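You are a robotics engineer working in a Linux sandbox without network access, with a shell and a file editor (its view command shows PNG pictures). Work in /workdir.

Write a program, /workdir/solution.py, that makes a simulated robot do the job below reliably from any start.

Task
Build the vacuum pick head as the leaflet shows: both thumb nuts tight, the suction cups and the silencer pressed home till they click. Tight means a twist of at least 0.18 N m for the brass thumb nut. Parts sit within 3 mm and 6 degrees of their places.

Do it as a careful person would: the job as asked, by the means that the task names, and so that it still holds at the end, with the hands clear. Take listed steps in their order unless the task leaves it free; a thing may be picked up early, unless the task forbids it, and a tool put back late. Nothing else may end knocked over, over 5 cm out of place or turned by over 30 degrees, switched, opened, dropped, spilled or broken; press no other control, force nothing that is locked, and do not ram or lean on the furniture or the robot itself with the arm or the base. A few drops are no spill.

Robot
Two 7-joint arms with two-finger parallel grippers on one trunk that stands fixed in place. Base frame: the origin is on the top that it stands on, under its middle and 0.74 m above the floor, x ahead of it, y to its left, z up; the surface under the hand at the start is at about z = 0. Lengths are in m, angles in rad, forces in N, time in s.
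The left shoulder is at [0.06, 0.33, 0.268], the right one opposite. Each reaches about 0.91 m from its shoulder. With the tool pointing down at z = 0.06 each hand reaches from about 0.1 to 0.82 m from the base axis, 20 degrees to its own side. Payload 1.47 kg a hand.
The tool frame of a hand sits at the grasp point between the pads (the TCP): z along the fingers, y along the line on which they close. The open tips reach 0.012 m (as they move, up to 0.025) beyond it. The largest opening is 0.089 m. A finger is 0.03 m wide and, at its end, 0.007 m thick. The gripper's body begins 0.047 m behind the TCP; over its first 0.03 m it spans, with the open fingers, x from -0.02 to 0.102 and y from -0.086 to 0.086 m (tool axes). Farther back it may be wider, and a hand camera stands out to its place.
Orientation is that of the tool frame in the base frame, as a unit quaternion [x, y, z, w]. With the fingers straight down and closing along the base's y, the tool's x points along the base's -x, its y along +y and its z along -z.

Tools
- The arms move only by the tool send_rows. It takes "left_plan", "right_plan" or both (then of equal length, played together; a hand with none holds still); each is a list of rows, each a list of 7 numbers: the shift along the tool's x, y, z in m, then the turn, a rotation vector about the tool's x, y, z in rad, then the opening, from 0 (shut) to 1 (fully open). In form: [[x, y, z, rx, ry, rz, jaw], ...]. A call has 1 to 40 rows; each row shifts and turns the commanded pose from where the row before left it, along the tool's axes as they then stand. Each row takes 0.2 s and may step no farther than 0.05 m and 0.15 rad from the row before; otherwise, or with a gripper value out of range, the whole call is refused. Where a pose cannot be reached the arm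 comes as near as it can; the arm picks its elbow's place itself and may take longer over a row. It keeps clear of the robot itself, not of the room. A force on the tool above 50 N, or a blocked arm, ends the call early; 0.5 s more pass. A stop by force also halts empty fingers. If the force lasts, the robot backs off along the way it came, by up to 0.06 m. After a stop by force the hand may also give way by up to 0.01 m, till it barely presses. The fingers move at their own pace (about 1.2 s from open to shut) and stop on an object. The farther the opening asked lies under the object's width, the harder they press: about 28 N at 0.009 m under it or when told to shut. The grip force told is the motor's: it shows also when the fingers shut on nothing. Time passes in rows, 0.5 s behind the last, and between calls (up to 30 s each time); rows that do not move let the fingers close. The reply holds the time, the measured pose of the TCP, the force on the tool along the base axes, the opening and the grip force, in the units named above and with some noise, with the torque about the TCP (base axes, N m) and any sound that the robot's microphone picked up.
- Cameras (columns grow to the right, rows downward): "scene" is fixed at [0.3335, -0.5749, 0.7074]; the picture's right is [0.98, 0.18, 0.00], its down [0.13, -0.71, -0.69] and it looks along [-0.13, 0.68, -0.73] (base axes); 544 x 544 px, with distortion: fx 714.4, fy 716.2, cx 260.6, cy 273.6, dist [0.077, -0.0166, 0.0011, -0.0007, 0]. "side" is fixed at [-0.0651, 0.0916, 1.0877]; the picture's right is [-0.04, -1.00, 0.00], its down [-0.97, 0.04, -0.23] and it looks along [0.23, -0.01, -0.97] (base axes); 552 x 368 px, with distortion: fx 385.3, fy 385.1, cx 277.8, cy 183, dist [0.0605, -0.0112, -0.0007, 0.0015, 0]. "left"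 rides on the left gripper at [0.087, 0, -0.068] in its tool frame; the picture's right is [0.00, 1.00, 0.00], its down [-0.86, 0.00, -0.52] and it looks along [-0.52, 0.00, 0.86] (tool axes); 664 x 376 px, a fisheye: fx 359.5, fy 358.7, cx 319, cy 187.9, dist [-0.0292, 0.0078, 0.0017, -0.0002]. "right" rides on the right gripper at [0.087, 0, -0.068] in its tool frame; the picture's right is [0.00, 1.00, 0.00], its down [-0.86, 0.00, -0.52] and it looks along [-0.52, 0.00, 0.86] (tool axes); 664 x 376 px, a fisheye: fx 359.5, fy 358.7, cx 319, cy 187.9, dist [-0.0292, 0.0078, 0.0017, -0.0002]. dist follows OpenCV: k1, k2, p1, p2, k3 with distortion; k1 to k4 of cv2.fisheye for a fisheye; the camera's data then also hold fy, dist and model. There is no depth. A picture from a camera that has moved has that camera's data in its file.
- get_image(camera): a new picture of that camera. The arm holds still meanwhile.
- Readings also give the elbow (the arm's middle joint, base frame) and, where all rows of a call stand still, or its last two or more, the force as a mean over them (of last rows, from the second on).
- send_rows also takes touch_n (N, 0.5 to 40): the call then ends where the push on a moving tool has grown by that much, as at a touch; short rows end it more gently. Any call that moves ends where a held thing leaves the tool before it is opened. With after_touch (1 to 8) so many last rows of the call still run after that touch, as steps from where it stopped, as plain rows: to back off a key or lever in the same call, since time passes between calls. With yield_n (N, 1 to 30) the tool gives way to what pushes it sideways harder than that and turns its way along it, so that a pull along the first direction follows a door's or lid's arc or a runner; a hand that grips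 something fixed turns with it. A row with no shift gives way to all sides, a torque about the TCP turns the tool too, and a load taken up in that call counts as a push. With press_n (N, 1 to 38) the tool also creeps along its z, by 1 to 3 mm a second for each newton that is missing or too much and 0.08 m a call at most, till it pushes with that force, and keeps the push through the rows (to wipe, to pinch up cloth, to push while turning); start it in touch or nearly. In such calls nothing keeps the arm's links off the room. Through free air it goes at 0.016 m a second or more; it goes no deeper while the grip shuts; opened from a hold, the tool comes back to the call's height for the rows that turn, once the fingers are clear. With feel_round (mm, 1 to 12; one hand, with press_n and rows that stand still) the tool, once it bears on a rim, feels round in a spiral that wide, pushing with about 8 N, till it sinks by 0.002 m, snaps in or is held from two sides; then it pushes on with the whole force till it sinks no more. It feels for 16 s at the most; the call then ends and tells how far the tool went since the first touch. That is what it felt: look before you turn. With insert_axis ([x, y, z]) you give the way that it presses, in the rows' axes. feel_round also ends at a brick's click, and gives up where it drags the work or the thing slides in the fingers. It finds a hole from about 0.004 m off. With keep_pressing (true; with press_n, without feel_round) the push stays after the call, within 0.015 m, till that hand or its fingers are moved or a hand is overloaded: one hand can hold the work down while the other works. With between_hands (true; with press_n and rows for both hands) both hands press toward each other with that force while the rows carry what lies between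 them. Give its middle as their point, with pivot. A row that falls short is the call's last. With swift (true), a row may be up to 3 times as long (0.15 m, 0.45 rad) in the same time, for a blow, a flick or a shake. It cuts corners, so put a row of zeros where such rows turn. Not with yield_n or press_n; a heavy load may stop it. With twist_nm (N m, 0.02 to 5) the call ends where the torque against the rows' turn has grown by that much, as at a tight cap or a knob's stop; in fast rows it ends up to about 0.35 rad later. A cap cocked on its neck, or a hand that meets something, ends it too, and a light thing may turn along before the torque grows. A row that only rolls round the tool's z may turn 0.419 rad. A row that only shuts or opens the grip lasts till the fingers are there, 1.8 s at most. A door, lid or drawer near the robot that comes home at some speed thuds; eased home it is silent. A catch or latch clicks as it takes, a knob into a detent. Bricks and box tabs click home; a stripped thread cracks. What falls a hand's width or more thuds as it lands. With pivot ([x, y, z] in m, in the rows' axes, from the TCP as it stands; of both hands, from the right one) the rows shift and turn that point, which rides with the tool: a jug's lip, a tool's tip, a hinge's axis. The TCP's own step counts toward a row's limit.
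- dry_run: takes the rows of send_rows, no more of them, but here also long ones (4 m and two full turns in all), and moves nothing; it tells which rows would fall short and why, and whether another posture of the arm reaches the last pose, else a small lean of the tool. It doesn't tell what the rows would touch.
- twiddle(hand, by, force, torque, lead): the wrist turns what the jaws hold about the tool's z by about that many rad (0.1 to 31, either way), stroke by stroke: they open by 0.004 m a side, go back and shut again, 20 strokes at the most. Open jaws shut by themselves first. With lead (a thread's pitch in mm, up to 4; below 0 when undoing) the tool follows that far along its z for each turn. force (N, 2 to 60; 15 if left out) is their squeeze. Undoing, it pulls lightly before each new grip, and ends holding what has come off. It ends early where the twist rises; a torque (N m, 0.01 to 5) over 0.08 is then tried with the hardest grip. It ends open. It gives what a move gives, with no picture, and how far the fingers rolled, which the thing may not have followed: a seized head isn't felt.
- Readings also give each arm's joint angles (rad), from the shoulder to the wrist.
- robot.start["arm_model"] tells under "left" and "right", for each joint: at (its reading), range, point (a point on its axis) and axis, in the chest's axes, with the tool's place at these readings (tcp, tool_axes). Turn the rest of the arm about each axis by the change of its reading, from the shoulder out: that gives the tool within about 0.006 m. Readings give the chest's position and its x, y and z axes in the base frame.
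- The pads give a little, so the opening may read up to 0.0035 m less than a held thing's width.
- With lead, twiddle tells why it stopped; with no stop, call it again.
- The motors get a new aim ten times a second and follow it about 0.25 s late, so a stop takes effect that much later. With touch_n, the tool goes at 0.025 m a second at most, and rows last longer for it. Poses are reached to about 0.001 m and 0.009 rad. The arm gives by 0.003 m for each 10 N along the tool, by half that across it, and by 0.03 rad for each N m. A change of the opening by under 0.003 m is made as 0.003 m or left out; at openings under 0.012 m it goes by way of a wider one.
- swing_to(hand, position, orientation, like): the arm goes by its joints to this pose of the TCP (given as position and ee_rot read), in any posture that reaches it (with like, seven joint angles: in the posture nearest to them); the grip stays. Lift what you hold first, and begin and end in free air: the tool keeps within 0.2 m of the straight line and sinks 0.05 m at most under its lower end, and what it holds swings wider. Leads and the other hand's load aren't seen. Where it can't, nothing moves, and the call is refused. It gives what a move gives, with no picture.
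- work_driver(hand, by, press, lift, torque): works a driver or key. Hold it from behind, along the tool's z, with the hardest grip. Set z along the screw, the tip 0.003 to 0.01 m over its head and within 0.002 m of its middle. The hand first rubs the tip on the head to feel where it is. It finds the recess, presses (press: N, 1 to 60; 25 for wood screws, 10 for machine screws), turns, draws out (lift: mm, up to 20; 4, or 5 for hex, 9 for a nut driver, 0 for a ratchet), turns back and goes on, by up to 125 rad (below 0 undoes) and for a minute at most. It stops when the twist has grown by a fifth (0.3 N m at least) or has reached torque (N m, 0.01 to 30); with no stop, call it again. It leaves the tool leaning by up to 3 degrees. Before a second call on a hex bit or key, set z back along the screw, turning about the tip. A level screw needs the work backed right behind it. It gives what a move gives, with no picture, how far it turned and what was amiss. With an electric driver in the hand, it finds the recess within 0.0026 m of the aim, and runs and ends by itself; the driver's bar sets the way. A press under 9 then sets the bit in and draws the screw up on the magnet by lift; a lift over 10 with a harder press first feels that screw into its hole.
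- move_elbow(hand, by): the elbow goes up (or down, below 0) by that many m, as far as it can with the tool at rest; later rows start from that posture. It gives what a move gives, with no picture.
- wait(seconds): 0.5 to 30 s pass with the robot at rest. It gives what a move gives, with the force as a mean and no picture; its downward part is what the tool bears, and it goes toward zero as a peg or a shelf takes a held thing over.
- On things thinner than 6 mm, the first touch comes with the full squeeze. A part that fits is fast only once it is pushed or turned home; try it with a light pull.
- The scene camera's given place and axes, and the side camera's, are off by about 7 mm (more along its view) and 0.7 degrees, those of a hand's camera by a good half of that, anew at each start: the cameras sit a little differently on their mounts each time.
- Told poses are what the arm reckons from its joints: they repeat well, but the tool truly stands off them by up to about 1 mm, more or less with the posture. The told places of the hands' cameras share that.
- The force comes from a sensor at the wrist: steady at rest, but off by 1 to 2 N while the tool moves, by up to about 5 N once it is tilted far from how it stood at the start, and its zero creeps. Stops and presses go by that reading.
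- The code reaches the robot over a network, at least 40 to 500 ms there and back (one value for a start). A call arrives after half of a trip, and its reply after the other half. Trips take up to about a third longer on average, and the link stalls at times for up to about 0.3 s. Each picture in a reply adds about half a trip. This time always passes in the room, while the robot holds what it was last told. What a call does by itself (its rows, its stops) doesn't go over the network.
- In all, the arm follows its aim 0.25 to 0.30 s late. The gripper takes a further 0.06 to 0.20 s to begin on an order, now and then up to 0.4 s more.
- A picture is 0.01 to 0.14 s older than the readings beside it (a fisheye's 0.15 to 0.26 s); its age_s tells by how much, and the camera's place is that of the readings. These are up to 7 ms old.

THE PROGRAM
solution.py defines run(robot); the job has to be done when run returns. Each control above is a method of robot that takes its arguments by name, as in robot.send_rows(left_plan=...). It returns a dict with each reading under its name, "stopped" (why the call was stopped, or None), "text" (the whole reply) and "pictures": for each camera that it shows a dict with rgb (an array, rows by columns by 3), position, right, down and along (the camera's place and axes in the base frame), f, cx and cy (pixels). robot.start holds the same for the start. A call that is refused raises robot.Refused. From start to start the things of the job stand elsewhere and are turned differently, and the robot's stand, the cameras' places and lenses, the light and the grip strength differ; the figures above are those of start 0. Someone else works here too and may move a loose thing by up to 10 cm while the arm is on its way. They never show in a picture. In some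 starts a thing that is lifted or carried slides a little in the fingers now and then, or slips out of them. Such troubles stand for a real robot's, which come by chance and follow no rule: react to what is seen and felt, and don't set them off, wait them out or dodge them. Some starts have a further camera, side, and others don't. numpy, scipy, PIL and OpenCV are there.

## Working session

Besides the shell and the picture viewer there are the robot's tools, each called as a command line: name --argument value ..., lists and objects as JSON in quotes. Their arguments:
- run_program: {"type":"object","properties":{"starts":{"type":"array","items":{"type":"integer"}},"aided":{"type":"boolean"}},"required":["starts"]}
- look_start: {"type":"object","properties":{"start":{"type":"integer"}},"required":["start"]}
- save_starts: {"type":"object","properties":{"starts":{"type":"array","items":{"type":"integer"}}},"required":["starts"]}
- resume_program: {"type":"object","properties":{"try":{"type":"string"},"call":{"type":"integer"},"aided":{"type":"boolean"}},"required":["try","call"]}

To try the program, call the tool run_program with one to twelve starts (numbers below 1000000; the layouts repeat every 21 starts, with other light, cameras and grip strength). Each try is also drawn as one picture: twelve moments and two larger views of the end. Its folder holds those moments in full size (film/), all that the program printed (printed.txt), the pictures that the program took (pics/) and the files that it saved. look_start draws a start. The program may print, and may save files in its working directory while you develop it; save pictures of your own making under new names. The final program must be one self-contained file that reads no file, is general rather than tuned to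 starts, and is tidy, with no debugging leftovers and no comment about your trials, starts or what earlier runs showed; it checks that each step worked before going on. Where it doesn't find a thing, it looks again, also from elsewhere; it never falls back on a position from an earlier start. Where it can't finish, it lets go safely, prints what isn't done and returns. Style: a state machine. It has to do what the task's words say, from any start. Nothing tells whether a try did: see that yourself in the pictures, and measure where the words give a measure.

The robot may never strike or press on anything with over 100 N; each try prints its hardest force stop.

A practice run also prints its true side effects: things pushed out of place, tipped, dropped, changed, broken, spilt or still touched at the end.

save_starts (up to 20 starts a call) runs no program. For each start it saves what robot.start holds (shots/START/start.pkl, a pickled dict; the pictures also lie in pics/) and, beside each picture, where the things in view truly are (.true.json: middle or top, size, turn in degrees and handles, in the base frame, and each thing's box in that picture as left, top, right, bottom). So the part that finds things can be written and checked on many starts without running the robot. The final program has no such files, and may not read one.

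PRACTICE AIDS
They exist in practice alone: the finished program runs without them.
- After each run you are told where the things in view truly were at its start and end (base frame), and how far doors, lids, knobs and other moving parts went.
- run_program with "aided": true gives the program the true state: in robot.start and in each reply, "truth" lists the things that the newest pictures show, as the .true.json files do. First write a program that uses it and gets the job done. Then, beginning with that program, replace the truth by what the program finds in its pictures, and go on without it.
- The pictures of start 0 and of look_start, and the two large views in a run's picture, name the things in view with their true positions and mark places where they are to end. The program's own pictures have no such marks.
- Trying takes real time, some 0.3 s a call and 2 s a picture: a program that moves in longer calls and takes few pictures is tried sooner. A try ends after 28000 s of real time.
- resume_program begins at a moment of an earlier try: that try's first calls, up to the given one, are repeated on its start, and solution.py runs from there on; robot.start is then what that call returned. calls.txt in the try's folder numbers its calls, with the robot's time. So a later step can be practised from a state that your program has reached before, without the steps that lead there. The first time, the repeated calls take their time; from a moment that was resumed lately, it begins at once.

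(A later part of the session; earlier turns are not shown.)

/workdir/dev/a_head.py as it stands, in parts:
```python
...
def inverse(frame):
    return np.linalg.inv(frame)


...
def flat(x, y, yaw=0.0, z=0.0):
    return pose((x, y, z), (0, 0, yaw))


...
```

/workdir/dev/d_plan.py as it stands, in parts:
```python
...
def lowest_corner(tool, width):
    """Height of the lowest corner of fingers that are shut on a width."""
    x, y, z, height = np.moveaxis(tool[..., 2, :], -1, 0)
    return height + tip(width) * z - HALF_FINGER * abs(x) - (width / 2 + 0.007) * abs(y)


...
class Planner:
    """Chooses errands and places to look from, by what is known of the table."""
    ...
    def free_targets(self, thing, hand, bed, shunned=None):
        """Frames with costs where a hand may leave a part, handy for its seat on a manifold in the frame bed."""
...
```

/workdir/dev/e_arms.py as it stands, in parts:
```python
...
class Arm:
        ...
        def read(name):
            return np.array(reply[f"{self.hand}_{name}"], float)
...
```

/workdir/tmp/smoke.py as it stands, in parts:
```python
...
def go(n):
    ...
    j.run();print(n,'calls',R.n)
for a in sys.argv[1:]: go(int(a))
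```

```bash
cd /workdir; cat dev/d_plan.py
```

```text
# ------------------------------------------------------------ planning ways

FIXED_BEADS = np.vstack([POST_BEADS, base_beads("left"), base_beads("right")])
COLUMNS = [Thing(COLUMN, flat(*base_of(hand))) for hand in HANDS]
NO_LOAD = np.zeros((0, 4))
ROOMY, HIGH = 0.02, 0.33


def parked(hand):
    return around_base(hand, 0.38, rad(-130), 0.4)


def arm_beads(hand, joints):
    """Spheres that cover an arm and its hand."""
    tool, links = arm_at(hand, joints)
    return np.vstack([links, place_beads(tool, BODY_BEADS), place_beads(tool, finger_beads(WIDEST / 2))])


class Space:
    """What one arm has to keep clear of: the table, some things and the rest of the robot."""

    def __init__(self, hand, things, other_joints):
        self.hand, self.solids = hand, Solids.of(things + COLUMNS)
        robot = np.vstack([FIXED_BEADS, arm_beads(OTHER[hand], other_joints) + [0, 0, 0, 0.012]])
        self.tree, self.radii = cKDTree(robot[:, :3]), np.r_[robot[:, 3], 0]

    def room(self, points, enough):
        """Distance of points from the things and from the rest of the robot."""
        far, index = self.tree.query(points, 2, distance_upper_bound=enough + 0.05)
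        return np.minimum(self.solids.distance(points, enough), np.min(far - self.radii[index], axis=-1))

    def gap(self, joints, opening, load=NO_LOAD, low=False):
        """The room to spare for each set of joint angles; with low, the fingers may be at the table."""
        tools, links = arm_at(self.hand, joints)
        groups = [(place_beads(tools, np.vstack([finger_beads(opening), load])), 0.001, 0.004),
                  (place_beads(tools, BODY_BEADS), 0.007, 0.015), (links[:, BEAD_LINK > 2], 0.022, 0.022)]
        gaps = [np.full(len(tools), ROOMY)]
        for spheres, from_things, from_robot in groups:
            centres, radii = spheres[..., :3], spheres[..., 3]
            enough = radii.max() + from_things + ROOMY
            gaps.append(np.min(self.solids.distance(centres, enough) - radii, axis=1) - from_things)
            far, index = self.tree.query(centres, 2, distance_upper_bound=enough + 0.05)
            gaps.append(np.min(np.min(far - self.radii[index], axis=2) - radii, axis=1) - from_robot)
            if not low or spheres is not groups[0][0]:
                gaps.append(np.min(centres[..., 2] - radii, axis=1) - from_things)
        ends = groups[0][0][:, ::4] + [0, 0, 0, 0.013]
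        front = np.concatenate([ends, groups[1][0], links[:, BEAD_LINK == 6]], axis=1)[:, :, None]
        back = links[:, None, np.isin(BEAD_LINK, (1, 2))]
        apart = np.linalg.norm(front[..., :3] - back[..., :3], axis=-1) - front[..., 3] - back[..., 3]
        return np.min(gaps + [apart.min(axis=(1, 2)) - 0.015], axis=0)

    def free(self, start, end, opening, load, margin):
        """Whether a swing keeps its distance; near its ends it need be no roomier than they are."""
        count = int(np.abs(end - start).max() / 0.06) + 3
        way = np.linspace(start, end, count)
        gaps = self.gap(way, opening, load)
        steps = np.linalg.norm(np.diff(arm_at(self.hand, way)[0][:, :3, 3], axis=0), axis=1)
        gone = np.r_[0, np.cumsum(steps)]
        needed = np.minimum(gaps[0] + 0.1 * gone, max(gaps[-1], 0) + 0.1 * (gone[-1] - gone))
        return np.all(gaps >= np.minimum(needed, margin) - 0.002)

    def route(self, start, goal, opening, load=NO_LOAD):
        """The quickest chain of swings from joint angles to a tool pose, as joint angles; a load is kept low."""
        stops = []
        for tool in (arm_at(self.hand, start)[0], goal):
            outward = np.r_[tool[:2, 3] - base_of(self.hand), 0]
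            inward = unit(outward) * np.clip(np.linalg.norm(outward), 0.3, 0.45) - outward
            stops += [shifted(tool, pull * inward + max(rise, 0) * UP)
                      for pull, rise in ((0, 0.07), (1, 0.07), (0, HIGH - tool[2, 3]), (1, HIGH - tool[2, 3]))]
        for heading in rad([-100, -50, 0, 45, 85]):
            stops += [around_base(self.hand, 0.33, heading, HIGH)]
            stops += [around_base(self.hand, radius, heading, 0.15) @ about(2, turn)
                      for radius, turn in ((0.33, 0), (0.22, np.pi / 2), (0.22, -np.pi / 2)) if len(load)]
        joints, room = posture(self.hand, np.array([goal] + stops))
        nodes = np.vstack([joints[0], start, joints[1:][room[1:] > 0]])
        falls = 10 * bool(len(load)) * np.maximum(arm_at(self.hand, nodes)[0][:, 2, 3] - 0.15, 0)
        for margin in (ROOMY, 0.01, 0.003):
            queue, done = [(0.0, 0.0, [1])], set()
            while queue:
                _, spent, chain = heapq.heappop(queue)
                last = chain[-1]
                if last in done or (done and not self.free(nodes[chain[-2]], nodes[last], opening, load, margin)):
                    continue
                if last == 0:
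                    return [piece for a, b in zip(chain, chain[1:]) for piece in self.pieces(nodes[a], nodes[b])]
                done.add(last)
                for n in set(range(len(nodes))) - done:
                    cost = spent + 1 + falls[n] + np.abs(nodes[n] - nodes[last]).max()
                    heapq.heappush(queue, (cost + np.abs(nodes[n] - nodes[0]).max() + (n > 0), cost, chain + [n]))
        raise Trouble("there is no free way for the arm")

    def pieces(self, start, end):
        """A swing, halved till each piece stays near its straight line."""
        points = arm_at(self.hand, np.linspace(start, end, 13))[0][:, :3, 3]
        bulge = np.linalg.norm(points - np.linspace(points[0], points[-1], 13), axis=1).max()
        if bulge < 0.16 and points[:, 2].min() > min(points[0, 2], points[-1, 2]) - 0.035:
            return [end]
        return self.pieces(start, (start + end) / 2) + self.pieces((start + end) / 2, end)


# --------------------------------------------------------- planning errands

YAWS = rad(np.arange(0, 360, 15))
HALF_TURNS = about(2, [0, np.pi])
LEANS = rad([0, 15, -15, 30, -30, 45, 60])
RISE, BACK = 0.045, 0.04  # the hand hovers so far above its work, and so far back along the fingers
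LIFT = 0.02               # a part leaves and meets the table straight up and down over this height
SKIM = 0.004              # and is drawn out from under something at this one
NEAR = 0.03               # parts nearer to each other than this may hinder the fingers
PLAY = 0.016              # the open fingers stand so much wider than a part
SHIFTS = {FILTER: [0.028], GASKET: [0.028, 0.055, 0.095], PLATE: [0.012]}  # of grasps from the middle
STEEP = rad(24)           # a flat part that leans more would roll up between the fingers
NUT_TIP = 7 / 6           # quarter turns from upright at which an overturned nut drops onto its rim
SPOTS = np.dstack(np.mgrid[-0.1:0.62:0.02, -0.84:0.85:0.02, 0:1][:, :, :, 0]).reshape(-1, 3)


def withdrawn(tool, rise=RISE, back=BACK):
    return shifted(tool @ lifted(-back), rise * UP)


def alike(one, other):
    """Whether two tool poses are so near that what was seen from one holds for the other."""
    change = inverse(one) @ other
    return np.linalg.norm(change[:3, 3]) < 0.03 and np.linalg.norm(turn_of(change)) < 0.4


def lowest_corner(tool, width):
    """Height of the lowest corner of fingers that are shut on a width."""
    x, y, z, height = np.moveaxis(tool[..., 2, :], -1, 0)
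    return height + tip(width) * z - HALF_FINGER * abs(x) - (width / 2 + 0.007) * abs(y)


def above(tool, width, level):
    """A tool pose, raised if need be till fingers that are shut on a width are above a level."""
    return shifted(tool, np.maximum(level - lowest_corner(tool, width), 0)[..., None] * UP)


def grasp(kind, lean, x, level):
    """The tool's pose over a stance, with the fingers' lowest corner at x and at a level."""
    return tool_at((x, 0, level), 0, lean) @ pose((np.copysign(HALF_FINGER, lean), 0, -tip(kind.width)))


def tipping_grasp(kind):
    """The grasp on a lying part with which its far end can be stood on the table."""
    return grasp(kind, rad(60), kind.top / 2 - 0.0165, 0.001)


def centred_grasp(kind, lean, shift, level, waist):
    rise, slope = max(waist - level, 0.002), np.tan(abs(lean)) + 1e-9
    ahead = min(rise / slope, 2 * HALF_FINGER / np.cos(lean) - rise * slope)
    return grasp(kind, lean, shift - np.copysign(1, lean) * (ahead - rise * slope) / 2, level)


def upright_grasp(kind):
    return centred_grasp(kind, 0.0, 0.0, max(kind.levels[0], 0.0), kind.waist)


def grasps(thing):
    """The ways to take a thing, the best first: a cost, an opening and the tool's pose over its stance."""
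    if aslant(thing, STEEP):
        return []
    kind, quarters = thing.kind, attitude(thing) * thing.kind.round
    levels, waist = ([0.001], kind.width / 2) if quarters == 1 else (kind.levels, kind.waist)
    levels = levels[:1] if quarters else levels
    shifts = [0] + [side * shift for shift in SHIFTS.get(kind, []) for side in (1, -1)]
    out = [(2 * abs(lean) + 0.4 * n + 15 * abs(shift), centred_grasp(kind, lean, shift, level, waist))
           for lean in LEANS for n, level in enumerate(levels) for shift in shifts]
    if quarters == 1 or (quarters and kind is not NUT):
        out.append((0.0, resting(kind, quarters) @ inverse(resting(kind, 1)) @ tipping_grasp(kind)))
    return sorted(((cost + toll, kind.width + play, tool) for cost, tool in out
                   for toll, play in ((0, PLAY), (0.6, 0.007))), key=lambda way: way[0])


def spins_of(kind):
    return about(2, YAWS) if kind.round else HALF_TURNS


def frames_at(points, yaws):
    return shifted(np.tile(about(2, yaws), (len(points), 1, 1)), np.repeat(points, len(yaws), axis=0))


def apart(thing, other):
    spheres = place_beads(other.frame, other.beads())
    return np.min(Solids.of([thing]).distance(spheres[:, :3]) - spheres[:, 3])


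def escape(thing):
    """The shift that brings a thing out from under the bulge of an arm's base."""
    spheres = place_beads(thing.frame, thing.beads())
    away = spheres[:, :2] - base_of("left" if thing.middle[1] > 0 else "right")
    lacking = COLUMN.width / 2 + 0.012 + spheres[:, 3] - np.linalg.norm(away, axis=1)
    return np.r_[unit(away[np.argmax(lacking)]) * max(lacking.max(), 0), 0]


def spread(frames, costs, count, step):
    """The indices of the cheapest frames that differ from each other."""
    costs, out = np.array(costs, float), []
    while len(out) < count and np.isfinite(costs).any():
        out.append(np.argmin(costs))
        unlike = (frames - frames[out[-1]])[:, :2] * [0.1, 0, 0, 1]
        costs[np.linalg.norm(unlike, axis=(1, 2)) < step] = np.inf
    return out


@dataclass
class Errand:
    """One part to be taken by one hand to its seat or, with no seat, to a free spot."""
    hand: str
    thing: Thing
    opening: float
    pick: np.ndarray            # the tool's pose as it grips
    hold: np.ndarray            # the part's frame in the tool's; None if it is dragged under the shut fingers
    target: np.ndarray = None   # the part's frame where it is left
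    seat: Seat = None
    cost: float = 0.0

    @property
    def place(self):
        return self.target @ inverse(self.hold)


class Planner:
    """Chooses errands and places to look from, by what is known of the table."""

    def __init__(self, world, arm):
        self.world, self.arm = world, arm
        self.failures = []  # hands and tool poses that have let it down
        self.tried = []     # spots on which parts have been left on the way to the present seat
        self.daring = 0.0   # by how much the safety margins may be cut where nothing else will do
        self.bed = None     # the manifold's frame, once that has been found fit for the work

    def space(self, hand, things):
        walls = [Thing(WALL, flat(easel.middle[0] + np.copysign(0.135, easel.middle[0]), 0))
                 for easel in self.world.of_kind(EASEL)]
        return Space(hand, things + walls, posture(OTHER[hand], parked(OTHER[hand]))[0])

    def toll(self, space, way, opening, load=NO_LOAD):
        """What it costs to bring the hand to each of some poses, the first stack of a way; inf if it can't."""
        tools = way[0]
        costs, snug = np.zeros(len(tools)), np.zeros(len(tools))
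        for stage in way:
            live = np.flatnonzero(np.isfinite(costs))
            joints, room = posture(space.hand, stage[live])
            costs[live[room <= 0]] = np.inf
            live, joints, room = live[room > 0], joints[room > 0], room[room > 0]
            if not len(live):
                return costs
            gap = space.gap(joints, opening, load, low=True)
            snug[live] = np.max([snug[live], 1.5 - 375 * gap, 0.3 - 20 * gap, 1 - 8 * room], axis=0)
            costs[live[gap < -self.daring]] = np.inf
        if space.hand == self.arm.hand:
            costs[live] += 0.2 * np.minimum(np.abs(joints - self.arm.joints).max(axis=1) ** 0.5 * 2, 4)
        else:
            costs += 1.5
        for hand, failed in self.failures:
            unlike = np.linalg.norm((tools - failed)[:, :3] * [0.07, 0, 0.07, 1], axis=(1, 2))
            costs += 3.0 * (hand == space.hand) * np.maximum(1 - unlike / 0.06, 0)
        overhang = -self.world.inland(place_beads(tools, BODY_BEADS)).min(axis=1)
        return costs + snug + 20 * np.maximum(overhang, 0)

    def work_toll(self, space, tools, kind, opening, seat=None, slide=0.0):
        """The same for poses in which the fingers take or leave a part, on a seat or elsewhere."""
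        costs, live = np.full(len(tools), np.inf), lowest_corner(tools, kind.width) > -0.002
        if seat:
            tools = above(tools, kind.width, MANIFOLD.top + 0.002)
            live &= lean_of(tools) < (0.06 if kind is NUT else 0.6)
        if live.any():
            tools, rise = tools[live], RISE if seat else LIFT
            way = [withdrawn(tools, 0, back) for back in (0, BACK / 2, BACK)]
            way += [shifted(tools, slide + rise * UP), withdrawn(tools)]
            costs[live] = self.toll(space, way, opening, finger_beads(kind.width))
        return costs

    def picks(self, thing, hand, opening, over):
        """Errands that take a thing in one grasp: the best, or one for each hold that comes of it."""
        spins = HALF_TURNS if attitude(thing) == 1 else spins_of(thing.kind)
        floor = 0.0003 if thing in self.world.things else MANIFOLD.top + 0.002
        tools = above(stance(thing) @ spins @ over, thing.kind.width, floor)
        holds = inverse(tools) @ (thing.frame if spins is HALF_TURNS else
                                  stance(thing) @ spins @ resting(thing.kind, attitude(thing)))
        if (Solids([(thing.kind, holds[0])]).distance(BODY_BEADS[:, :3]) - BODY_BEADS[:, 3]).min() < 0.004:
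            return []
        space, slide = self.space(hand, self.world.without(thing)), escape(thing)
        costs = self.work_toll(space, tools, thing.kind, opening, slide=slide)
        live = np.isfinite(costs)
        if live.any() and min(apart(column, thing) for column in COLUMNS) < 0.05:
< truncated lines 289-313 >
...fer(hand), seat)
                        if errand.cost < limit:
                            best, limit = errand, errand.cost
        return best

    def ease(self, hand, points):
        """How freely an upright hand works at some points of the table, from 0 (not at all) to 1."""
        space = self.space(hand, self.world.of_kind(EASEL))
        radius = np.linalg.norm(points[..., :2] - base_of(hand), axis=-1)
        room = np.minimum(*(space.room(points * [1, 1, 0] + z * UP, 0.13) for z in (0.12, 0.22)))
        return np.clip(np.min([(radius - .21) / .06, (.71 - radius) / .1, (room - .05) / .08], axis=0), 0, 1)

    def clearance(self, kind, frames, things):
        """The free room round a kind in each of some frames on the table."""
        half = kind.half_length - kind.width / 2
        points = carry(frames, np.vstack([beads((-half, 0, z), (half, 0, z), 0, 0.035)[:, :3] for z in (0.008, 0.04)]))
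        room = np.minimum(self.space(HANDS[0], things).room(points, 0.08), self.world.inland(points) - 0.02)
        return room.min(axis=-1) - kind.width / 2

    def free_targets(self, thing, hand, bed, shunned=None):
        """Frames with costs where a hand may leave a part, handy for its seat on a manifold in the frame bed."""
        kind, others, spins = thing.kind, self.world.without(thing), spins_of(thing.kind)
        place = carry(bed, (next((seat.x for seat in SEATS if seat.kind is kind), 0), 0, 0))
        wanted = {taker: self.ease(taker, place) + 0.001 for taker in HANDS}
        worth = self.ease(hand, SPOTS) * np.max([self.ease(taker, SPOTS) * wanted[taker] for taker in HANDS], axis=0)
        yaws = YAWS[:1 if kind.round else 12]
        frames, worth = frames_at(SPOTS[worth > 0], yaws), np.repeat(worth[worth > 0], len(yaws))
        room = self.clearance(kind, frames, others + [Thing(MANIFOLD, bed)] * (kind is not MANIFOLD))
        if shunned:
            room *= self.clearance(kind, frames, [shunned]) > NEAR + 0.005
        costs = (np.where(room > 0.006, 40 * np.maximum(0.04 - room, 0), np.inf) - np.log(worth)
                 + 2 * np.linalg.norm(frames[:, :3, 3] - thing.middle, axis=1))
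        costs += sum(2 * (np.linalg.norm(frames[:, :2, 3] - spot[:2], axis=1) < 0.04) for spot in self.tried)
        chosen = spread(frames, costs, 7, 0.07)
        frames, costs = (frames[chosen, None] @ spins).reshape(-1, 4, 4), np.repeat(costs[chosen], len(spins))

        def onward(over):
            return np.array([self.work_toll(self.space(taker, others), frames @ over, kind, kind.width + PLAY)
                             for taker in HANDS])

        taking = onward(upright_grasp(kind)) - np.log([[wanted[taker]] for taker in HANDS])
        upright = costs + np.repeat(taking.reshape(2, -1, len(spins)).min(axis=(0, 2)), len(spins))
        if aslant(thing):
            return frames @ inverse(stance(thing)) @ thing.frame, upright
        if not attitude(thing):
            return frames, upright
        lying = costs + 4 + onward(HALF_TURNS[1] @ tipping_grasp(kind)).min(axis=0)
        tips = (0, NUT_TIP if kind is NUT and attitude(thing) == 2 else 1, 2)
        return (np.vstack([frames @ resting(kind, quarters) for quarters in tips[:attitude(thing) + 1]]),
                np.concatenate([upright, lying, costs + 14][:attitude(thing) + 1]))

    def put_aside(self, thing, bed, shunned=None):
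        """An errand that takes a part to a free spot, or else makes room round it; None if there is none."""
        for part in self.riders(thing) or [thing] + self.neighbours(thing):
            shun = shunned if part is thing else thing
            errand = not self.riders(part) and self.errand(part, lambda hand: self.free_targets(part, hand, bed, shun))
            if errand:
                return errand
        return None

    def shift_any(self, things, bed, shunned=None):
        """An errand that puts one of some things aside or, as a last resort, drags it; None if there is none."""
        lifts = (self.put_aside(thing, bed, shunned) for thing in things)
        drags = (self.dragging(part) for thing in things for part in self.riders(thing) + [thing])
        return next(filter(None, itertools.chain(lifts, drags)), None)

    def dragging(self, thing):
        """An errand that drags a part toward free room under the shut fingers, or None."""
        others, ways = self.world.without(thing), circle(0, 0.05, 0, 16)
        level = np.tile(flat(*thing.middle[:2], yaw_of(thing.frame)), (len(ways), 1, 1))
        rooms = sum(self.clearance(thing.kind, shifted(level, share * ways), others) for share in (0.2, 0.5, 1))
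        spheres = place_beads(thing.frame, thing.beads())
        near = spheres[np.linalg.norm(spheres[:, :2] - thing.middle[:2], axis=1) < 0.03]
        top = np.r_[thing.middle[:2], np.max(near[:, 2] + near[:, 3])]
        tools = np.vstack([tool_at(top, YAWS + yaw_of(thing.frame), lean) @ lifted(-tip(0)) for lean in LEANS[:5]])
        tools, errands = above(tools, 0.0, top[2]), []
        for n, hand in itertools.product(np.argsort(-rooms)[:3], HANDS):
            stages = [tools, shifted(tools, ways[n]), withdrawn(tools, RISE, 0), withdrawn(tools)]
            costs = self.toll(self.space(hand, others), stages, 0.0) + 2 * lean_of(tools) - 40 * rooms[n]
            costs += 4 * np.abs(tools[:, :3, 1] @ thing.frame[:3, 0])
            errands.append(Errand(hand, thing, 0.03, tools[np.argmin(costs)], None, shifted(thing.frame, ways[n]),
                                  cost=costs.min()))
        return min((errand for errand in errands if errand.cost < np.inf), key=lambda errand: errand.cost, default=None)

    def neighbours(self, thing):
        """The parts so near to a thing that they may be in the way of the fingers, the nearest first."""
        near = [other for other in self.world.loose(thing) if apart(thing, other) < NEAR]
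        return sorted(near, key=lambda other: apart(thing, other))

    def riders(self, thing):
        """The parts that lie on a thing, or in its way out."""
        drawn = replace(thing, frame=shifted(thing.frame, escape(thing)))
        return [other for other in self.world.loose(thing)
                if (other.middle[2] > thing.middle[2] + 0.004 and apart(thing, other) < 0.002)
                or apart(drawn, other) < min(apart(thing, other), 0) - 0.002]

    def beds(self, manifold, seats):
        """Frames in which the manifold could be worked on, the best first; its present one may be among them."""
        loose = self.world.loose(manifold)
        fixed = self.world.without(manifold, *loose)
        frames = frames_at(SPOTS[np.max([self.ease(hand, SPOTS) for hand in HANDS], axis=0) > 0], YAWS)
        room = self.clearance(MANIFOLD, frames, fixed)
        frames, room = np.vstack([manifold.frame[None], frames[room > 0.008]]), np.r_[1, room[room > 0.008]]
        eases = {x: np.array([self.ease(hand, carry(frames, (x, 0, 0))) for hand in HANDS])
                 for x in {0.0} | {seat.x for seat in seats}}

        def handling(thing, x):
            radii = np.linalg.norm(thing.middle[:2] - [base_of(hand) for hand in HANDS], axis=1)
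            handed_over = 4.0 * (abs(radii - 0.46) > 0.28)[:, None]
            return np.min(np.where(eases[x] > 0, 1.5 * (1 - eases[x]), np.inf) + handed_over, axis=0)

        costs = 4 + handling(manifold, 0.0) + 2 * np.linalg.norm(frames[:, :3, 3] - manifold.middle, axis=1)
        costs += 60 * np.maximum(0.035 - room, 0)
        for thing in loose:
            spheres = place_beads(thing.frame, thing.beads())[::3 if thing.kind is GASKET else 1]
            local = np.abs((spheres[:, :3] - frames[:, None, :3, 3]) @ frames[:, :3, :2]) - [.137, .024]
            room = np.min(np.linalg.norm(np.maximum(local, 0), axis=-1) - spheres[:, 3], axis=1)
            costs += np.where(room < 0.012, 4.5, 50 * np.maximum(0.035 - room, 0))
        costs[0] = 0
        for seat in seats:
            parts = self.world.of_kind(seat.kind) or [manifold]
            costs += handling(parts[SEATS.index(seat) % len(parts)], seat.x)
        return (frames[n] for n in spread(frames, costs, 16, 0.05) if self.workable(frames[n], seats, fixed))

    def workable(self, frame, seats, things):
        """Whether some hand can put a part on each of these seats of a manifold in this frame."""
        for seat in seats:
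            built = Thing(MANIFOLD, frame, fitted={done: done.place for done in SEATS[:SEATS.index(seat)]})
            tools, opening = frame @ seat.place @ spins_of(seat.kind) @ upright_grasp(seat.kind), seat.kind.width + PLAY
            if all(np.isinf(self.work_toll(self.space(hand, things + [built]), tools, seat.kind, opening, seat).min())
                   for hand in HANDS):
                return False
        return True

    def next_errand(self, manifold, seats):
        """What to do next toward filling some seats; None if nothing can be done."""
        if self.bed is None or np.abs(self.bed - manifold.frame).max() > 0.03:
            return self.bedding(manifold, seats)
        errand = self.toward(seats[0], manifold)
        self.bed = self.bed if errand else None
        return errand

    def bedding(self, manifold, seats):
        """The next errand toward a good place for the manifold or, if it lies in one, toward the first seat."""
        beds = []
        for frame in self.beds(manifold, seats):
            if np.array_equal(frame, manifold.frame):
                self.bed = frame
                return self.toward(seats[0], manifold)
            beds.append(frame)
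            in_way = [thing for thing in self.world.loose(manifold) if apart(Thing(MANIFOLD, frame), thing) < 0.012]
            in_way += self.riders(manifold)
            errand = (self.put_aside(in_way[0], frame) if in_way
                      else self.errand(manifold, lambda hand: (frame[None], 0.0)))
            if errand:
                return errand
        return self.shift_any([manifold], beds[0]) if beds else None

    def toward(self, seat, manifold):
        """The next errand toward filling a seat, or toward finishing the part that is on it."""
        def to_seat(part):
            return self.errand(part, lambda hand: (manifold.frame @ seat.place @ spins_of(seat.kind), 0.0), seat)

        parts = sorted(self.world.of_kind(seat.kind), key=lambda part: distance(part.frame, self.arm.tool))
        errands = []
        if seat in manifold.fitted:
            place, parts = manifold.fitted.pop(seat), []
            errands = [to_seat(Thing(seat.kind, manifold.frame @ place, fresh=manifold.fresh))]
            manifold.fitted[seat] = place
        in_way = self.riders(manifold)
        for part in [] if in_way else parts:
            if not (attitude(part) or aslant(part) or self.riders(part)):
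                errands.append(to_seat(part))
                if errands[-1] and errands[-1].hand == self.arm.hand and errands[-1].cost < 4:
                    break
        if any(errands):
            return min(filter(None, errands), key=lambda errand: errand.cost)
        if not in_way and not self.workable(manifold.frame, [seat], self.world.without(manifold)):
            in_way, parts = self.neighbours(manifold), []
        return self.shift_any(in_way or parts, manifold.frame, manifold)

    def renewed(self, errand, manifold):
        """An errand whose part is in the hand, with its target checked or chosen anew."""
        errand, seat, options = replace(errand, cost=0.0), errand.seat, []
        if seat and manifold and not self.riders(manifold):
            options = [self.deliver(errand, manifold.frame @ seat.place @ spins_of(seat.kind), 0.0, seat)]
        elif not seat and errand.target is not None:
            spot = stance(Thing(errand.thing.kind, errand.target))
            if self.clearance(errand.thing.kind, spot, self.world.things) > 0.003:
                options = [self.deliver(errand, errand.target[None], 0.0)]
        if not options or np.isinf(options[0].cost):
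            bed = manifold.frame if manifold else errand.thing.frame
            options = [self.deliver(errand, *self.free_targets(errand.thing, errand.hand, bed))]
        if np.isinf(options[0].cost):
            raise Trouble(f"there is no place to leave the {errand.thing.kind.name}")
        return options[0]

    def lookout(self, errand):
        """The pose from which to look at a target: to one side of it if the part would hide it."""
        hover = withdrawn(errand.place)
        if errand.thing.kind.round:
            return hover
        tools = hover @ pose([(0, 0.076, 0), (0, -0.076, 0), (0, 0, 0)])
        load = place_beads(errand.hold, errand.thing.beads())
        space = self.space(errand.hand, self.world.things)
        return tools[np.argmin(self.toll(space, [tools], errand.thing.kind.width, load) + [0, 0, 10])]

    def vantage(self, point, distance):
        """A hand and a tool pose from which its camera has a clear view of a point; None if there is none."""
        tools = np.vstack([tool_at(point, YAWS, lean) @ lifted(-distance) for lean in rad([0, 20, -20, 40])])
        eyes, costs = carry(tools, MOUNT[:3, 3]), []
        for hand in HANDS:
            space = self.space(hand, self.world.things)
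            hidden = space.room(np.linspace(eyes, 0.8 * point + 0.2 * eyes, 8), 0.02).min(axis=0) < 0.005
            costs.append(self.toll(space, [tools], WIDEST) + np.where(hidden, np.inf, 2 * lean_of(tools)))
        hand, best = np.unravel_index(np.argmin(costs), np.shape(costs))
        return (HANDS[hand], tools[best]) if np.isfinite(costs[hand][best]) else None

    def leads(self, kind):
        """Points at which a missing kind may be found, each with the distance to look from."""
        world = self.world
        centre = world.lost_at.get(kind, self.arm.tool[:3, 3])
        points = SPOTS[(world.inland(SPOTS) > 0.01) & (self.space(self.arm.hand, world.of_kind(EASEL)).room(SPOTS, 0.02) > 0.01)]
        points = points[np.argsort(np.linalg.norm(points - centre, axis=1))][::3] + 0.01 * UP
        suspects = [thing for thing in world.loose() if kind.round and thing.kind.round and thing.seen_from > 0.3]
        suspects.sort(key=lambda thing: (thing.kind.colour != kind.colour, -thing.seen_from))
        return ([(centre, 0.2)] * (kind in world.lost_at) + [(thing.middle, 0.11) for thing in suspects]
                + [(point, far) for far in (0.26, 0.15) for point in points])

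    def stroke(self, arm, opening):
        """The wrist's angles between which the hand can roll where it stands."""
        angles = np.arange(-2.8, 2.81, 0.1)
        joints = np.c_[np.tile(arm.joints[:6], (len(angles), 1)), SIDE[arm.hand] * angles]
        blocked = angles[self.space(arm.hand, self.world.things).gap(joints, opening) < 0.001]
        return (min(arm.wrist, max(blocked[blocked < arm.wrist], default=-2.9) + 0.1),
                max(arm.wrist, min(blocked[blocked > arm.wrist], default=2.9) - 0.1))
```

```bash
cd /workdir; sed -n 285,316p dev/d_plan.py; export OMP_NUM_THREADS=1; P=0.3 python tmp/smoke.py 6 2>&1 | uniq -c | head -30; cat dev/e_arms.py
```

```text
        space, slide = self.space(hand, self.world.without(thing)), escape(thing)
        costs = self.work_toll(space, tools, thing.kind, opening, slide=slide)
        live = np.isfinite(costs)
        if live.any() and min(apart(column, thing) for column in COLUMNS) < 0.05:
            laden = self.toll(space, [withdrawn(shifted(tools[live], slide))], thing.kind.width,
                              place_beads(holds[0], thing.beads()))
            costs[live] = np.maximum(costs[live], laden)
        return [Errand(hand, thing, opening, tools[n], holds[n], cost=costs[n])
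                for n in np.argsort(costs)[:2 if spins is HALF_TURNS else 1] if np.isfinite(costs[n])]

    def deliver(self, errand, targets, costs, seat=None):
        """An errand completed by the cheapest of some targets; its cost is inf if its hold allows none."""
        if not len(targets):
            return replace(errand, cost=np.inf)
        space = self.space(errand.hand, self.world.without(errand.thing))
        costs = costs + self.work_toll(space, targets @ inverse(errand.hold), errand.thing.kind, errand.opening, seat)
        return replace(errand, target=targets[np.argmin(costs)], seat=seat, cost=errand.cost + costs.min())

    def errand(self, thing, offer, seat=None):
        """The cheapest errand that brings a thing to a target that is on offer for its hand, or None."""
        best, limit, offer = None, np.inf, functools.cache(offer)
        for cost, opening, over in grasps(thing):
            if seat and abs(over[0, 3]) > 0.045:
                continue
            for hand in sorted(HANDS, key=lambda hand: hand != self.arm.hand):
                least = cost + (0.5 if hand == self.arm.hand else 3.0)
                for pick in self.picks(thing, hand, opening, over) if least < limit else []:
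                    if cost + pick.cost + np.min(offer(hand)[1], initial=np.inf) < limit:
                        errand = self.deliver(replace(pick, cost=cost + pick.cost), *offer(hand), seat)
                        if errand.cost < limit:
                            best, limit = errand, errand.cost
        return best
      2 LAY_IN: the gasket does not find its way in
     13 CARRY: there is no place to leave the gasket
      1 Not done: gasket over the studs, cup plate over the studs, thumb nut 1 tight, thumb nut 2 tight, suction cup 1 clicked home, suction cup 2 clicked home, suction cup 3 clicked home, suction cup 4 clicked home, suction cup 5 clicked home, silencer clicked home
      1 6 calls 80


# ------------------------------------------------------------ driving an arm

GIVE = np.array([0.00012, 0.00012, 0.00035])  # a little less than the arm yields to each newton


class Arm:
    """One arm: the pose and opening it was last told, and its newest readings."""

    def __init__(self, robot, hand):
        self.robot, self.hand, self.clicked = robot, hand, False
        self.note(robot.start)
        self.aim, self.width, self.free_force = self.tool, self.opening, self.force
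        self.mount, self.tint = MOUNT, None

    def note(self, reply):
        def read(name):
            return np.array(reply[f"{self.hand}_{name}"], float)
        self.tool = pose(read("position"), Rotation.from_quat(read("ee_rot")).as_rotvec())
        self.joints, self.opening = read("joint angles"), float(read("opening"))
        self.wrist = SIDE[self.hand] * self.joints[6]  # grows as the tool turns about its z
        self.force, self.torque = read("force"), read("wrist_torque")
        self.clicked |= "snap" in str(reply.get("heard"))

    @property
    def load(self):
        """How hard it pushes down."""
        return self.force[2] - self.free_force[2]

    def call(self, control, **arguments):
        """Use a control and take its readings; tells whether it was stopped."""
        reply = getattr(self.robot, control)(**arguments)
        self.note(reply)
        if reply["stopped"]:
            self.aim = self.tool
        return bool(reply["stopped"])

    def plan(self, rows):
        jaw = min(self.width / WIDEST, 1.0)
        return {f"{self.hand}_plan": [[*map(float, row), jaw] for row in rows]}

    def send(self, rows, **options):
        return self.call("send_rows", **self.plan(rows), **options)

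    def rows(self, way, step):
        """Rows that lead in straight lines through some poses."""
        rows = []
        for start, end in zip([self.aim, *way], way):
            change = inverse(start) @ end
            shift, turn = change[:3, 3], turn_of(change)
            count = int(max(1, np.ceil(np.linalg.norm(shift) / step), np.ceil(np.linalg.norm(turn) / 0.14)))
            rows += [np.r_[carry(pose(turn=-turn * n / count), shift), turn] / count for n in range(count)]
        return rows

    def reaches(self, way):
        reply = self.robot.dry_run(**self.plan(self.rows(way, 0.03)))
        return "every row is in reach" in reply["text"]

    def go(self, *way, step):
        """Move through some poses; tells whether it was stopped."""
        rows, self.aim = self.rows(way, step), way[-1]
        return self.send(rows)

    def move(self, *way):
        """Move through free air."""
        if self.go(*way, step=0.03) or distance(self.tool, self.aim) > 0.008:
            self.aim = self.tool
            raise Trouble("a move was cut short")
        self.free_force = self.force

    def feel(self, goal, force, step=0.004):
        """Move toward a pose till the push grows by a force; tells whether it did."""
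        rows, self.aim = self.rows([goal], step), goal
        return self.send(rows, touch_n=force)

    def swing(self, joints, tool=None, halvings=4):
        """Go by the joints to a posture; if that is refused, in two halves, and the last bit by rows."""
        tool = arm_at(self.hand, joints)[0] if tool is None else tool
        try:
            if self.call("swing_to", hand=self.hand, position=tool[:3, 3].tolist(), like=joints.tolist(),
                         orientation=Rotation.from_matrix(tool[:3, :3]).as_quat().tolist()):
                raise Trouble("a swing was stopped")
            self.aim = tool
        except self.robot.Refused:
            if np.abs(joints - self.joints).max() > 0.3 and halvings:
                self.swing((self.joints + joints) / 2, halvings=halvings - 1)
                self.swing(joints, tool, halvings - 1)
            elif np.abs(joints - self.joints).max() < 0.4 and self.reaches([tool]):
                self.move(tool)
            else:
                raise Trouble("a swing was refused") from None

    def travel(self, space, tool, load=NO_LOAD):
        *stops, end = space.route(self.joints, tool, self.opening, load)
        for joints in stops:
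            self.swing(joints)
        self.swing(end, tool)

    def bear(self, push, leash=0.03):
        """Push straight down with a force, or pull, and give way to all side forces.

        It ends at a click, or where the tool has gone as far as the leash; tells whether the force was reached.
        """
        start, clicked = self.tool, self.clicked
        for _ in range(14):
            excess = self.force - self.free_force - push * UP
            if np.all(np.abs(excess) < np.array([3, 3, 1]) * (1 + 0.03 * push)):
                return True
            if self.clicked != clicked or distance(self.tool, start) > leash:
                break
            step = GIVE * excess
            if self.go(shifted(self.aim, step * min(0.004 / np.linalg.norm(step), 1)), step=0.0021):
                break
        return False

    def lower(self, height, push):
        """Go straight down to a height, pushing with no more than a force; tells whether something bears."""
        if self.tool[2, 3] > height + 0.003 and self.load < 1.5:
            self.feel(shifted(self.aim, (height - self.tool[2, 3]) * UP), 3, 0.002)
        for _ in range(16):
            way = self.tool[2, 3] - height
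            if way < 0.0005 or self.load > push - 1:
                break
            self.go(shifted(self.aim, -min(way, GIVE[2] * (push - self.load)) * UP), step=0.0021)
        return self.load > 2.5

    def rub(self, way):
        """Slide to and fro by a shift."""
        self.go(shifted(self.aim, way), shifted(self.aim, -way), self.aim, step=0.001)

    def feel_round(self, push):
        """Feel round for the way in, pushing straight down, and ease off again."""
        self.send([np.zeros(6)] * 5, press_n=push, feel_round=4, insert_axis=(-self.aim[2, :3]).tolist())
        self.bear(0)
        self.aim = self.tool

    def roll(self, angle, step, lead=0.0, **options):
        """Turn about the fingers' axis, following a thread's lead; tells whether it was stopped."""
        count = int(abs(angle) / step) + 1
        row = np.array([0, 0, lead / (2 * np.pi), 0, 0, 1]) * angle / count
        self.aim = self.aim @ pose(row[:3] * count, row[3:] * count)
        return self.send([row] * count, **options)

    def grips(self, kind):
        return self.width == 0 and abs(self.opening - kind.width) < 0.004

    def grip(self, width):
        if abs(width - self.width) > 0.001:
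            self.width = width
            self.send([np.zeros(6)])

    def picture(self):
        self.call("wait", seconds=0.5)
        return self.robot.get_image(camera=self.hand)["pictures"][self.hand]
```

```bash
cd /workdir; export OMP_NUM_THREADS=1; cat dev/b_things.py; cat > tmp/t61.py <<'E'
import sys
src=open('tmp/smoke.py').read().replace("for a in sys.argv[1:]: go(int(a))","")
exec(src)
old=Planner.renewed
def ren(self,e,m):
    try: return old(self,e,m)
    except Trouble:
        T=flat(.3,.1)@inverse(e.hold)
        print('hold',np.round(e.hold,3),'lowest',lowest_corner(T,e.thing.kind.width),e.hand,e.seat, np.round(e.thing.frame,3))
        f,c=self.free_targets(e.thing,e.hand,m.frame);print(len(f),np.round(c,1));os._exit(0)
Planner.renewed=ren
go(6)
E
P=0.3 python -u tmp/t61.py
```

```text
# ------------------------------------------------------------------ things
# A thing's frame lies in the middle of its underside, with x along its length.

STUDS, MIDDLE, PORT = (-0.1215, 0.0725), -0.0245, 0.1215
BARBS = (-0.05, -0.025, 0.0, 0.025, 0.05)


def block(x, y, half_x, half_y, low, high, corner=0.0):
    """A box with round corners: its pose, and its half sizes with the corners' radius."""
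    return pose((x, y, (low + high) / 2)), (half_x, half_y, (high - low) / 2, corner)


def pillar(x, radius, low, high):
    return block(x, 0, radius, radius, low, high, radius)


def circle(x, radius, z, count=24):
    turns = (np.arange(count) + 0.5) * 2 * np.pi / count
    return np.c_[x + radius * np.sin(turns), radius * np.cos(turns), np.full(count, z)]


def lathe(x, profile):
    """Points on a turned shape, from pairs of height and radius."""
    return np.vstack([circle(x, radius, z) for z, radius in profile])


@dataclass
class Rim:
    """Edges across which a colour's channel falls; where a side shows, they lie lower by sink."""
    colour: str
    points: np.ndarray
    along: np.ndarray
    outward: np.ndarray
    sink: float = 0.0
    side: float = 0.0  # 1 if it shows only from above, -1 if only from below


def border(colour, frame, half_x, half_y, hole=False, sink=0.0):
    """The rim of a rectangle that lies in a frame's xy plane."""
    rows = []
    for axis, length, offset in ((0, half_x, half_y), (1, half_y, half_x)):
        along, outward = np.eye(3)[axis], np.eye(3)[1 - axis]
        steps = np.linspace(-1, 1, int(np.clip(length / 0.004, 5, 26))) * (length - 0.002)
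        rows += [(step * along + side * offset * outward, along, side * outward)
                 for side in (1, -1) for step in steps]
    points, along, outward = np.swapaxes(rows, 0, 1) @ frame[:3, :3].T
    return Rim(colour, points + frame[:3, 3], along, -outward if hole else outward, sink)


def bore(colour, x, radius, z, side=1):
    outward = circle(0, 1.0, 0.0, 12)
    return Rim(colour, outward * radius + [x, 0, z], np.cross(UP, outward), -outward, side=side)


def patches(colour, *boxes):
    """Rectangles (x, y, half sizes) of one colour with bare table round them, as seen from above."""
    return [(paint, x, y, half_x + grow, half_y + grow)
            for paint, grow in (("table", 0.013), (None, 0.004), (colour, -0.001))
            for x, y, half_x, half_y in boxes]


@dataclass(eq=False)
class Kind:
    name: str
    colour: str
    solids: list
    rims: list = ()     # edges to match in pictures
    knobs: list = ()    # colours and point clouds whose outlines are matched
    face: list = ()     # coloured rectangles to search for; round parts have none
    waist: float = 0.0  # height on which the pads are centred
    levels: list = ()   # heights to which the finger tips may come down, the best first

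    def __post_init__(self):
        self.round = not self.face
        for frame, size in self.solids[:1]:
            self.half_length, self.width, self.top = size[0], 2 * size[1], frame[2, 3] + size[2]


def lifted(z, x=0.0):
    return pose((x, 0, z))


MANIFOLD = Kind(
    "manifold", "dark",
    [block(0, 0, .137, .024, 0, .024)] + [pillar(x, .004, .024, .048) for x in STUDS],
    rims=[border("dark", lifted(.024), .1372, .024, sink=.024), bore("blue", PORT, .004, .024)],
    knobs=[("blue", circle(PORT, .0072, .024))],
    face=patches("dark", (0, 0, .137, .024)) + [("blue", PORT, 0, .005, .005)], waist=.016, levels=[.006])
BARE_POCKET = Kind("pocket", "dark", [], rims=[border("pale", lifted(.024, MIDDLE), .062, .012, hole=True)])
BARE_STUDS = Kind("studs", "pale", [],
                  knobs=[("pale", lathe(x, [(.036, .0038), (.047, .0038), (.048, .003)])) for x in STUDS])
FILTER = Kind(
    "filter", "pale", [block(0, 0, .061, .011, 0, .013)],
    rims=[border("pale", lifted(.0125), .0607, .0107)],
    face=patches("pale", (0, 0, .061, .011)), waist=.011, levels=[.004])
GASKET = Kind(
    "gasket", "red", [block(0, 0, .113, .024, 0, .004)],
    rims=[border("pale", lifted(.004), .113, .024), border("pale", lifted(.004), .064, .0125, hole=True),
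          bore("pale", -.097, .0045, .004), bore("pale", .097, .0045, .004)],
    face=patches("red", (0, 0, .113, .024)) + [(None, 0, 0, .066, .015)], waist=.002, levels=[-.007, -.001])
PLATE = Kind(
    "cup plate", "pale", [block(0, 0, .113, .024, 0, .008)] + [pillar(x, .005, .008, .02) for x in BARBS],
    rims=[border("pale", lifted(.008), .113, .024),
          bore("pale", -.097, .0045, .008), bore("pale", .097, .0045, .008)],
    knobs=[("gold", np.vstack([circle(0, .006, z, 6)[:, [1, 0, 2]] + [x, 0, 0] for z in (.008, .012)]
                              + [circle(x, .0023, .02, 12)])) for x in BARBS],
    face=patches("pale", (0, 0, .113, .024)) + [("gold", x, 0, .004, .004) for x in BARBS],
    waist=.005, levels=[-.003, .001])
NUT = Kind(
    "thumb nut", "gold", [pillar(0, .014, 0, .016)],
    rims=[bore("pale", 0, .004, .016), bore("pale", 0, .004, 0, side=-1)],
    knobs=[("gold", lathe(0, [(.005, .0138), (.016, .0138)]))], waist=.012, levels=[.003, .008])
CUP = Kind(
    "suction cup", "blue", [pillar(0, .0075, 0, .025)],
    knobs=[("blue", lathe(0, [(0, .0067), (.0137, .0075), (.025, .0075)]))],
    waist=.019, levels=[.006, .012, .017])
SILENCER = Kind(
    "silencer", "gold", [pillar(0, .0076, .008, .039), pillar(0, .004, 0, .008)],
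    knobs=[("gold", lathe(0, [(.0125, .0074), (.038, .0074), (.039, .0064)]))],
    waist=.03, levels=[.017, .026])
BOARD = Kind(
    "peg board", "pale", [block(0, 0, .135, .025, 0, .016), block(0, 0, .11, .002, .016, .021)],
    rims=[border("pale", lifted(.016), .135, .025)], face=patches("pale", (0, 0, .135, .025)))
REST = Kind(
    "plate rest", "pale",
    [block(x, 0, .005, .08, 0, .014) for x in (-.078, .078)] + [block(0, 0, .073, .007, 0, .006)],
    rims=[border("pale", lifted(.014, x), .005, .08) for x in (-.078, .078)]
    + [border("pale", lifted(.006), .073, .007)],
    face=patches("pale", (-.078, 0, .005, .08), (.078, 0, .005, .08), (0, 0, .073, .007)))
SHEET = pose((0, -.018, .133), (rad(59.5), 0, 0))
EASEL = Kind(
    "leaflet", "pale", [block(0, 0, .21, .0965, 0, .004), (SHEET @ lifted(-.05), (.21, .154, .05, 0))],
    rims=[border("pale", SHEET, .21, .153)],
    face=[("table", 0, -.1, .235, .025), (None, 0, 0, .214, .1), ("pale", 0, -.07, .21, .025)])
WALL = Kind("wall", "pale", [block(0, 0, .01, 1.5, 0, .38)])
COLUMN = Kind("arm's base", "pale", [pillar(0, .077, .037, .095), pillar(0, .066, .095, .17)])
FLAT_KINDS = (EASEL, GASKET, MANIFOLD, PLATE, BOARD, FILTER, REST)
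PARTS = (MANIFOLD, FILTER, GASKET, PLATE, NUT, CUP, SILENCER)


@dataclass(eq=False)
class Seat:
    """A part's place along the manifold, and the heights of its underside on the way there."""
    name: str
    kind: Kind
    x: float
    entry: float  # where it meets the manifold if it is off centre
    sunk: float   # how deep the hand brings it before it is let go, pressed or turned
    home: float

    @property
    def place(self):
        return lifted(self.home, self.x)

    def is_home(self, place):
        """Whether a flat part that has this place on the manifold lies all the way down, at both ends."""
        return abs(place[2, 3] - self.home) + abs(place[2, 0]) * 0.86 * self.kind.half_length < 0.0048


SEATS = ([Seat("filter in its pocket", FILTER, MIDDLE, .024, .0205, .0145),
          Seat("gasket over the studs", GASKET, MIDDLE, .048, .032, .024),
          Seat("cup plate over the studs", PLATE, MIDDLE, .048, .032, .028)]
         + [Seat(f"thumb nut {n + 1} tight", NUT, x, .048, .0434, .036) for n, x in enumerate(STUDS)]
         + [Seat(f"suction cup {n + 1} clicked home", CUP, MIDDLE + x, .048, .0402, .0402)
            for n, x in enumerate(BARBS)]
         + [Seat("silencer clicked home", SILENCER, PORT, .024, .017, .016)])


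@dataclass(eq=False)
class Thing:
    kind: Kind
    frame: np.ndarray
    seen_from: float = 1.0                       # distance of the best look at it
    fresh: bool = False                          # whether the newest picture placed it
    fitted: dict = field(default_factory=dict)   # seats that are taken, with each part's place

    def members(self):
        """Its own kind and those of the parts on it, each with its place in the thing's frame."""
        return [(self.kind, np.eye(4))] + [(seat.kind, place) for seat, place in self.fitted.items()]

    def features(self):
        """The members whose edges show in pictures."""
        kinds = {seat.kind for seat in self.fitted}
        bare = [kind for kind, cover in ((BARE_POCKET, FILTER), (BARE_STUDS, GASKET))
                if self.kind is MANIFOLD and cover not in kinds]
        own, *parts = self.members()
        return ([own] + [(kind, np.eye(4)) for kind in bare]
                + [(kind, place) for kind, place in parts if PLATE not in kinds or kind not in (FILTER, GASKET)])

    def placed(self):
        return [(kind, self.frame @ place) for kind, place in self.members()]

    @property
    def middle(self):
        return carry(self.frame, (0, 0, self.kind.top / 2))

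    def beads(self):
        """Spheres along its solids' edges, in its own frame."""
        out = []
        for kind, place in self.members():
            for frame, (half_x, half_y, half_z, corner) in kind.solids:
                radius = min(half_y, half_z)
                counts = np.ceil((np.array([half_x, half_y, half_z]) - radius) / max(radius, 0.006)) + 1
                spans = [np.linspace(radius - half, half - radius, int(min(count, 12)))
                         for half, count in zip((half_x, half_y, half_z), counts)]
                points = np.array(list(itertools.product(*spans)))
                points = points[np.hypot(*points[:, :2].T) <= (corner or 1)]
                out.append(np.c_[carry(place @ frame, points), np.full(len(points), radius)])
        return np.vstack(out)


def resting(kind, quarters):
    """A part's frame over the point below its middle, tipped by so many quarter turns."""
    tipped = about(1, quarters * np.pi / 2)
    return lifted(np.abs(tipped[2, :3]) @ (kind.width, 0, kind.top) / 2) @ tipped @ lifted(-kind.top / 2)


def attitude(thing):
    """Whether it stands (0), lies (1) or stands on its head (2)."""
    return int(round(np.arccos(np.clip(thing.frame[2, 2], -1, 1)) / (np.pi / 2)))


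def aslant(thing, by=rad(8)):
    """Whether a flat thing leans on something with one of its long edges."""
    return not thing.kind.round and abs(thing.frame[2, 1]) > np.sin(by)


def stance(thing):
    """The frame below its middle over which the fingers come down."""
    if aslant(thing):
        roll = np.arctan2(thing.frame[2, 1], thing.frame[2, 2])
        return shifted(thing.frame @ about(0, -roll), -thing.kind.width / 2 * abs(np.sin(roll)) * UP)
    return thing.frame @ inverse(resting(thing.kind, attitude(thing)))


class Solids:
    """The bodies of some things, for distances and lines of sight."""
    FACES = unit(np.array([[1, 0, 0], [0, 1, 0], [0, 0, 1], [1, 1, 0], [1, -1, 0]], float))

    def __init__(self, members):
        self.solids = [(inverse(frame @ place), np.array(size))
                       for kind, frame in members for place, size in kind.solids]

    @classmethod
    def of(cls, things):
        return cls([member for thing in things for member in thing.placed()])

    def __add__(self, other):
        both = Solids([])
        both.solids = self.solids + other.solids
        return both

    def distance(self, points, enough=0.08):
        """Distance of points from the nearest body, negative inside, and at most enough."""
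        spread = points.reshape(-1, 3)
        out = np.full(len(spread), enough)
        for into, size in self.solids:
            centre = -into[:3, :3].T @ into[:3, 3]
            span = np.abs(into[:3, :3].T) @ size[:3] + enough
            near = np.flatnonzero(np.abs(spread[:, 1] - centre[1]) < span[1])
            near = near[np.all(np.abs(spread[near] - centre) < span, axis=1)]
            x, y, z = (np.abs(carry(into, spread[near])) - size[:3] + size[3] * np.array([1, 1, 0])).T
            side = np.hypot(np.maximum(x, 0), np.maximum(y, 0)) + np.minimum(np.maximum(x, y), 0) - size[3]
            gap = np.hypot(np.maximum(side, 0), np.maximum(z, 0)) + np.minimum(np.maximum(side, z), 0)
            out[near] = np.minimum(out[near], gap)
        return out.reshape(points.shape[:-1])

    def depth(self, eye, rays):
        """How far rays from an eye run till they meet a body."""
        spread = rays.reshape(-1, 3)
        out = np.full(len(spread), np.inf)
        for into, size in self.solids:
            start = carry(into, eye)
            near = np.flatnonzero((spread @ (start @ into[:3, :3])) ** 2 > start @ start - size[:3] @ size[:3])
            if len(near):
                half = np.r_[size[:3], [(size[0] + size[1] - 2 * size[3]) / np.sqrt(2) + size[3]] * 2]
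                start, slope = self.FACES @ start, spread[near] @ (self.FACES @ into[:3, :3]).T + 1e-9
                one, other = (-half - start) / slope, (half - start) / slope
                enter, leave = np.minimum(one, other).max(-1), np.maximum(one, other).min(-1)
                out[near] = np.minimum(out[near], np.where((enter < leave) & (enter > 0), enter, np.inf))
        return out.reshape(rays.shape[:-1])
LAY_IN: the gasket does not find its way in
LAY_IN: the gasket does not find its way in
hold [[ 1.    -0.     0.    -0.   ]
 [ 0.    -1.     0.     0.   ]
 [-0.    -0.    -1.     0.015]
 [ 0.     0.     0.     1.   ]] lowest -0.00699999999999997 right None [[ 0.464 -0.886 -0.     0.293]
 [ 0.886  0.464 -0.    -0.499]
 [ 0.    -0.     1.     0.015]
 [ 0.     0.     0.     1.   ]]
14 [0.8 0.8 0.9 0.9 0.8 0.8 0.9 0.9 0.9 0.9 1.  1.  1.  1. ]
```

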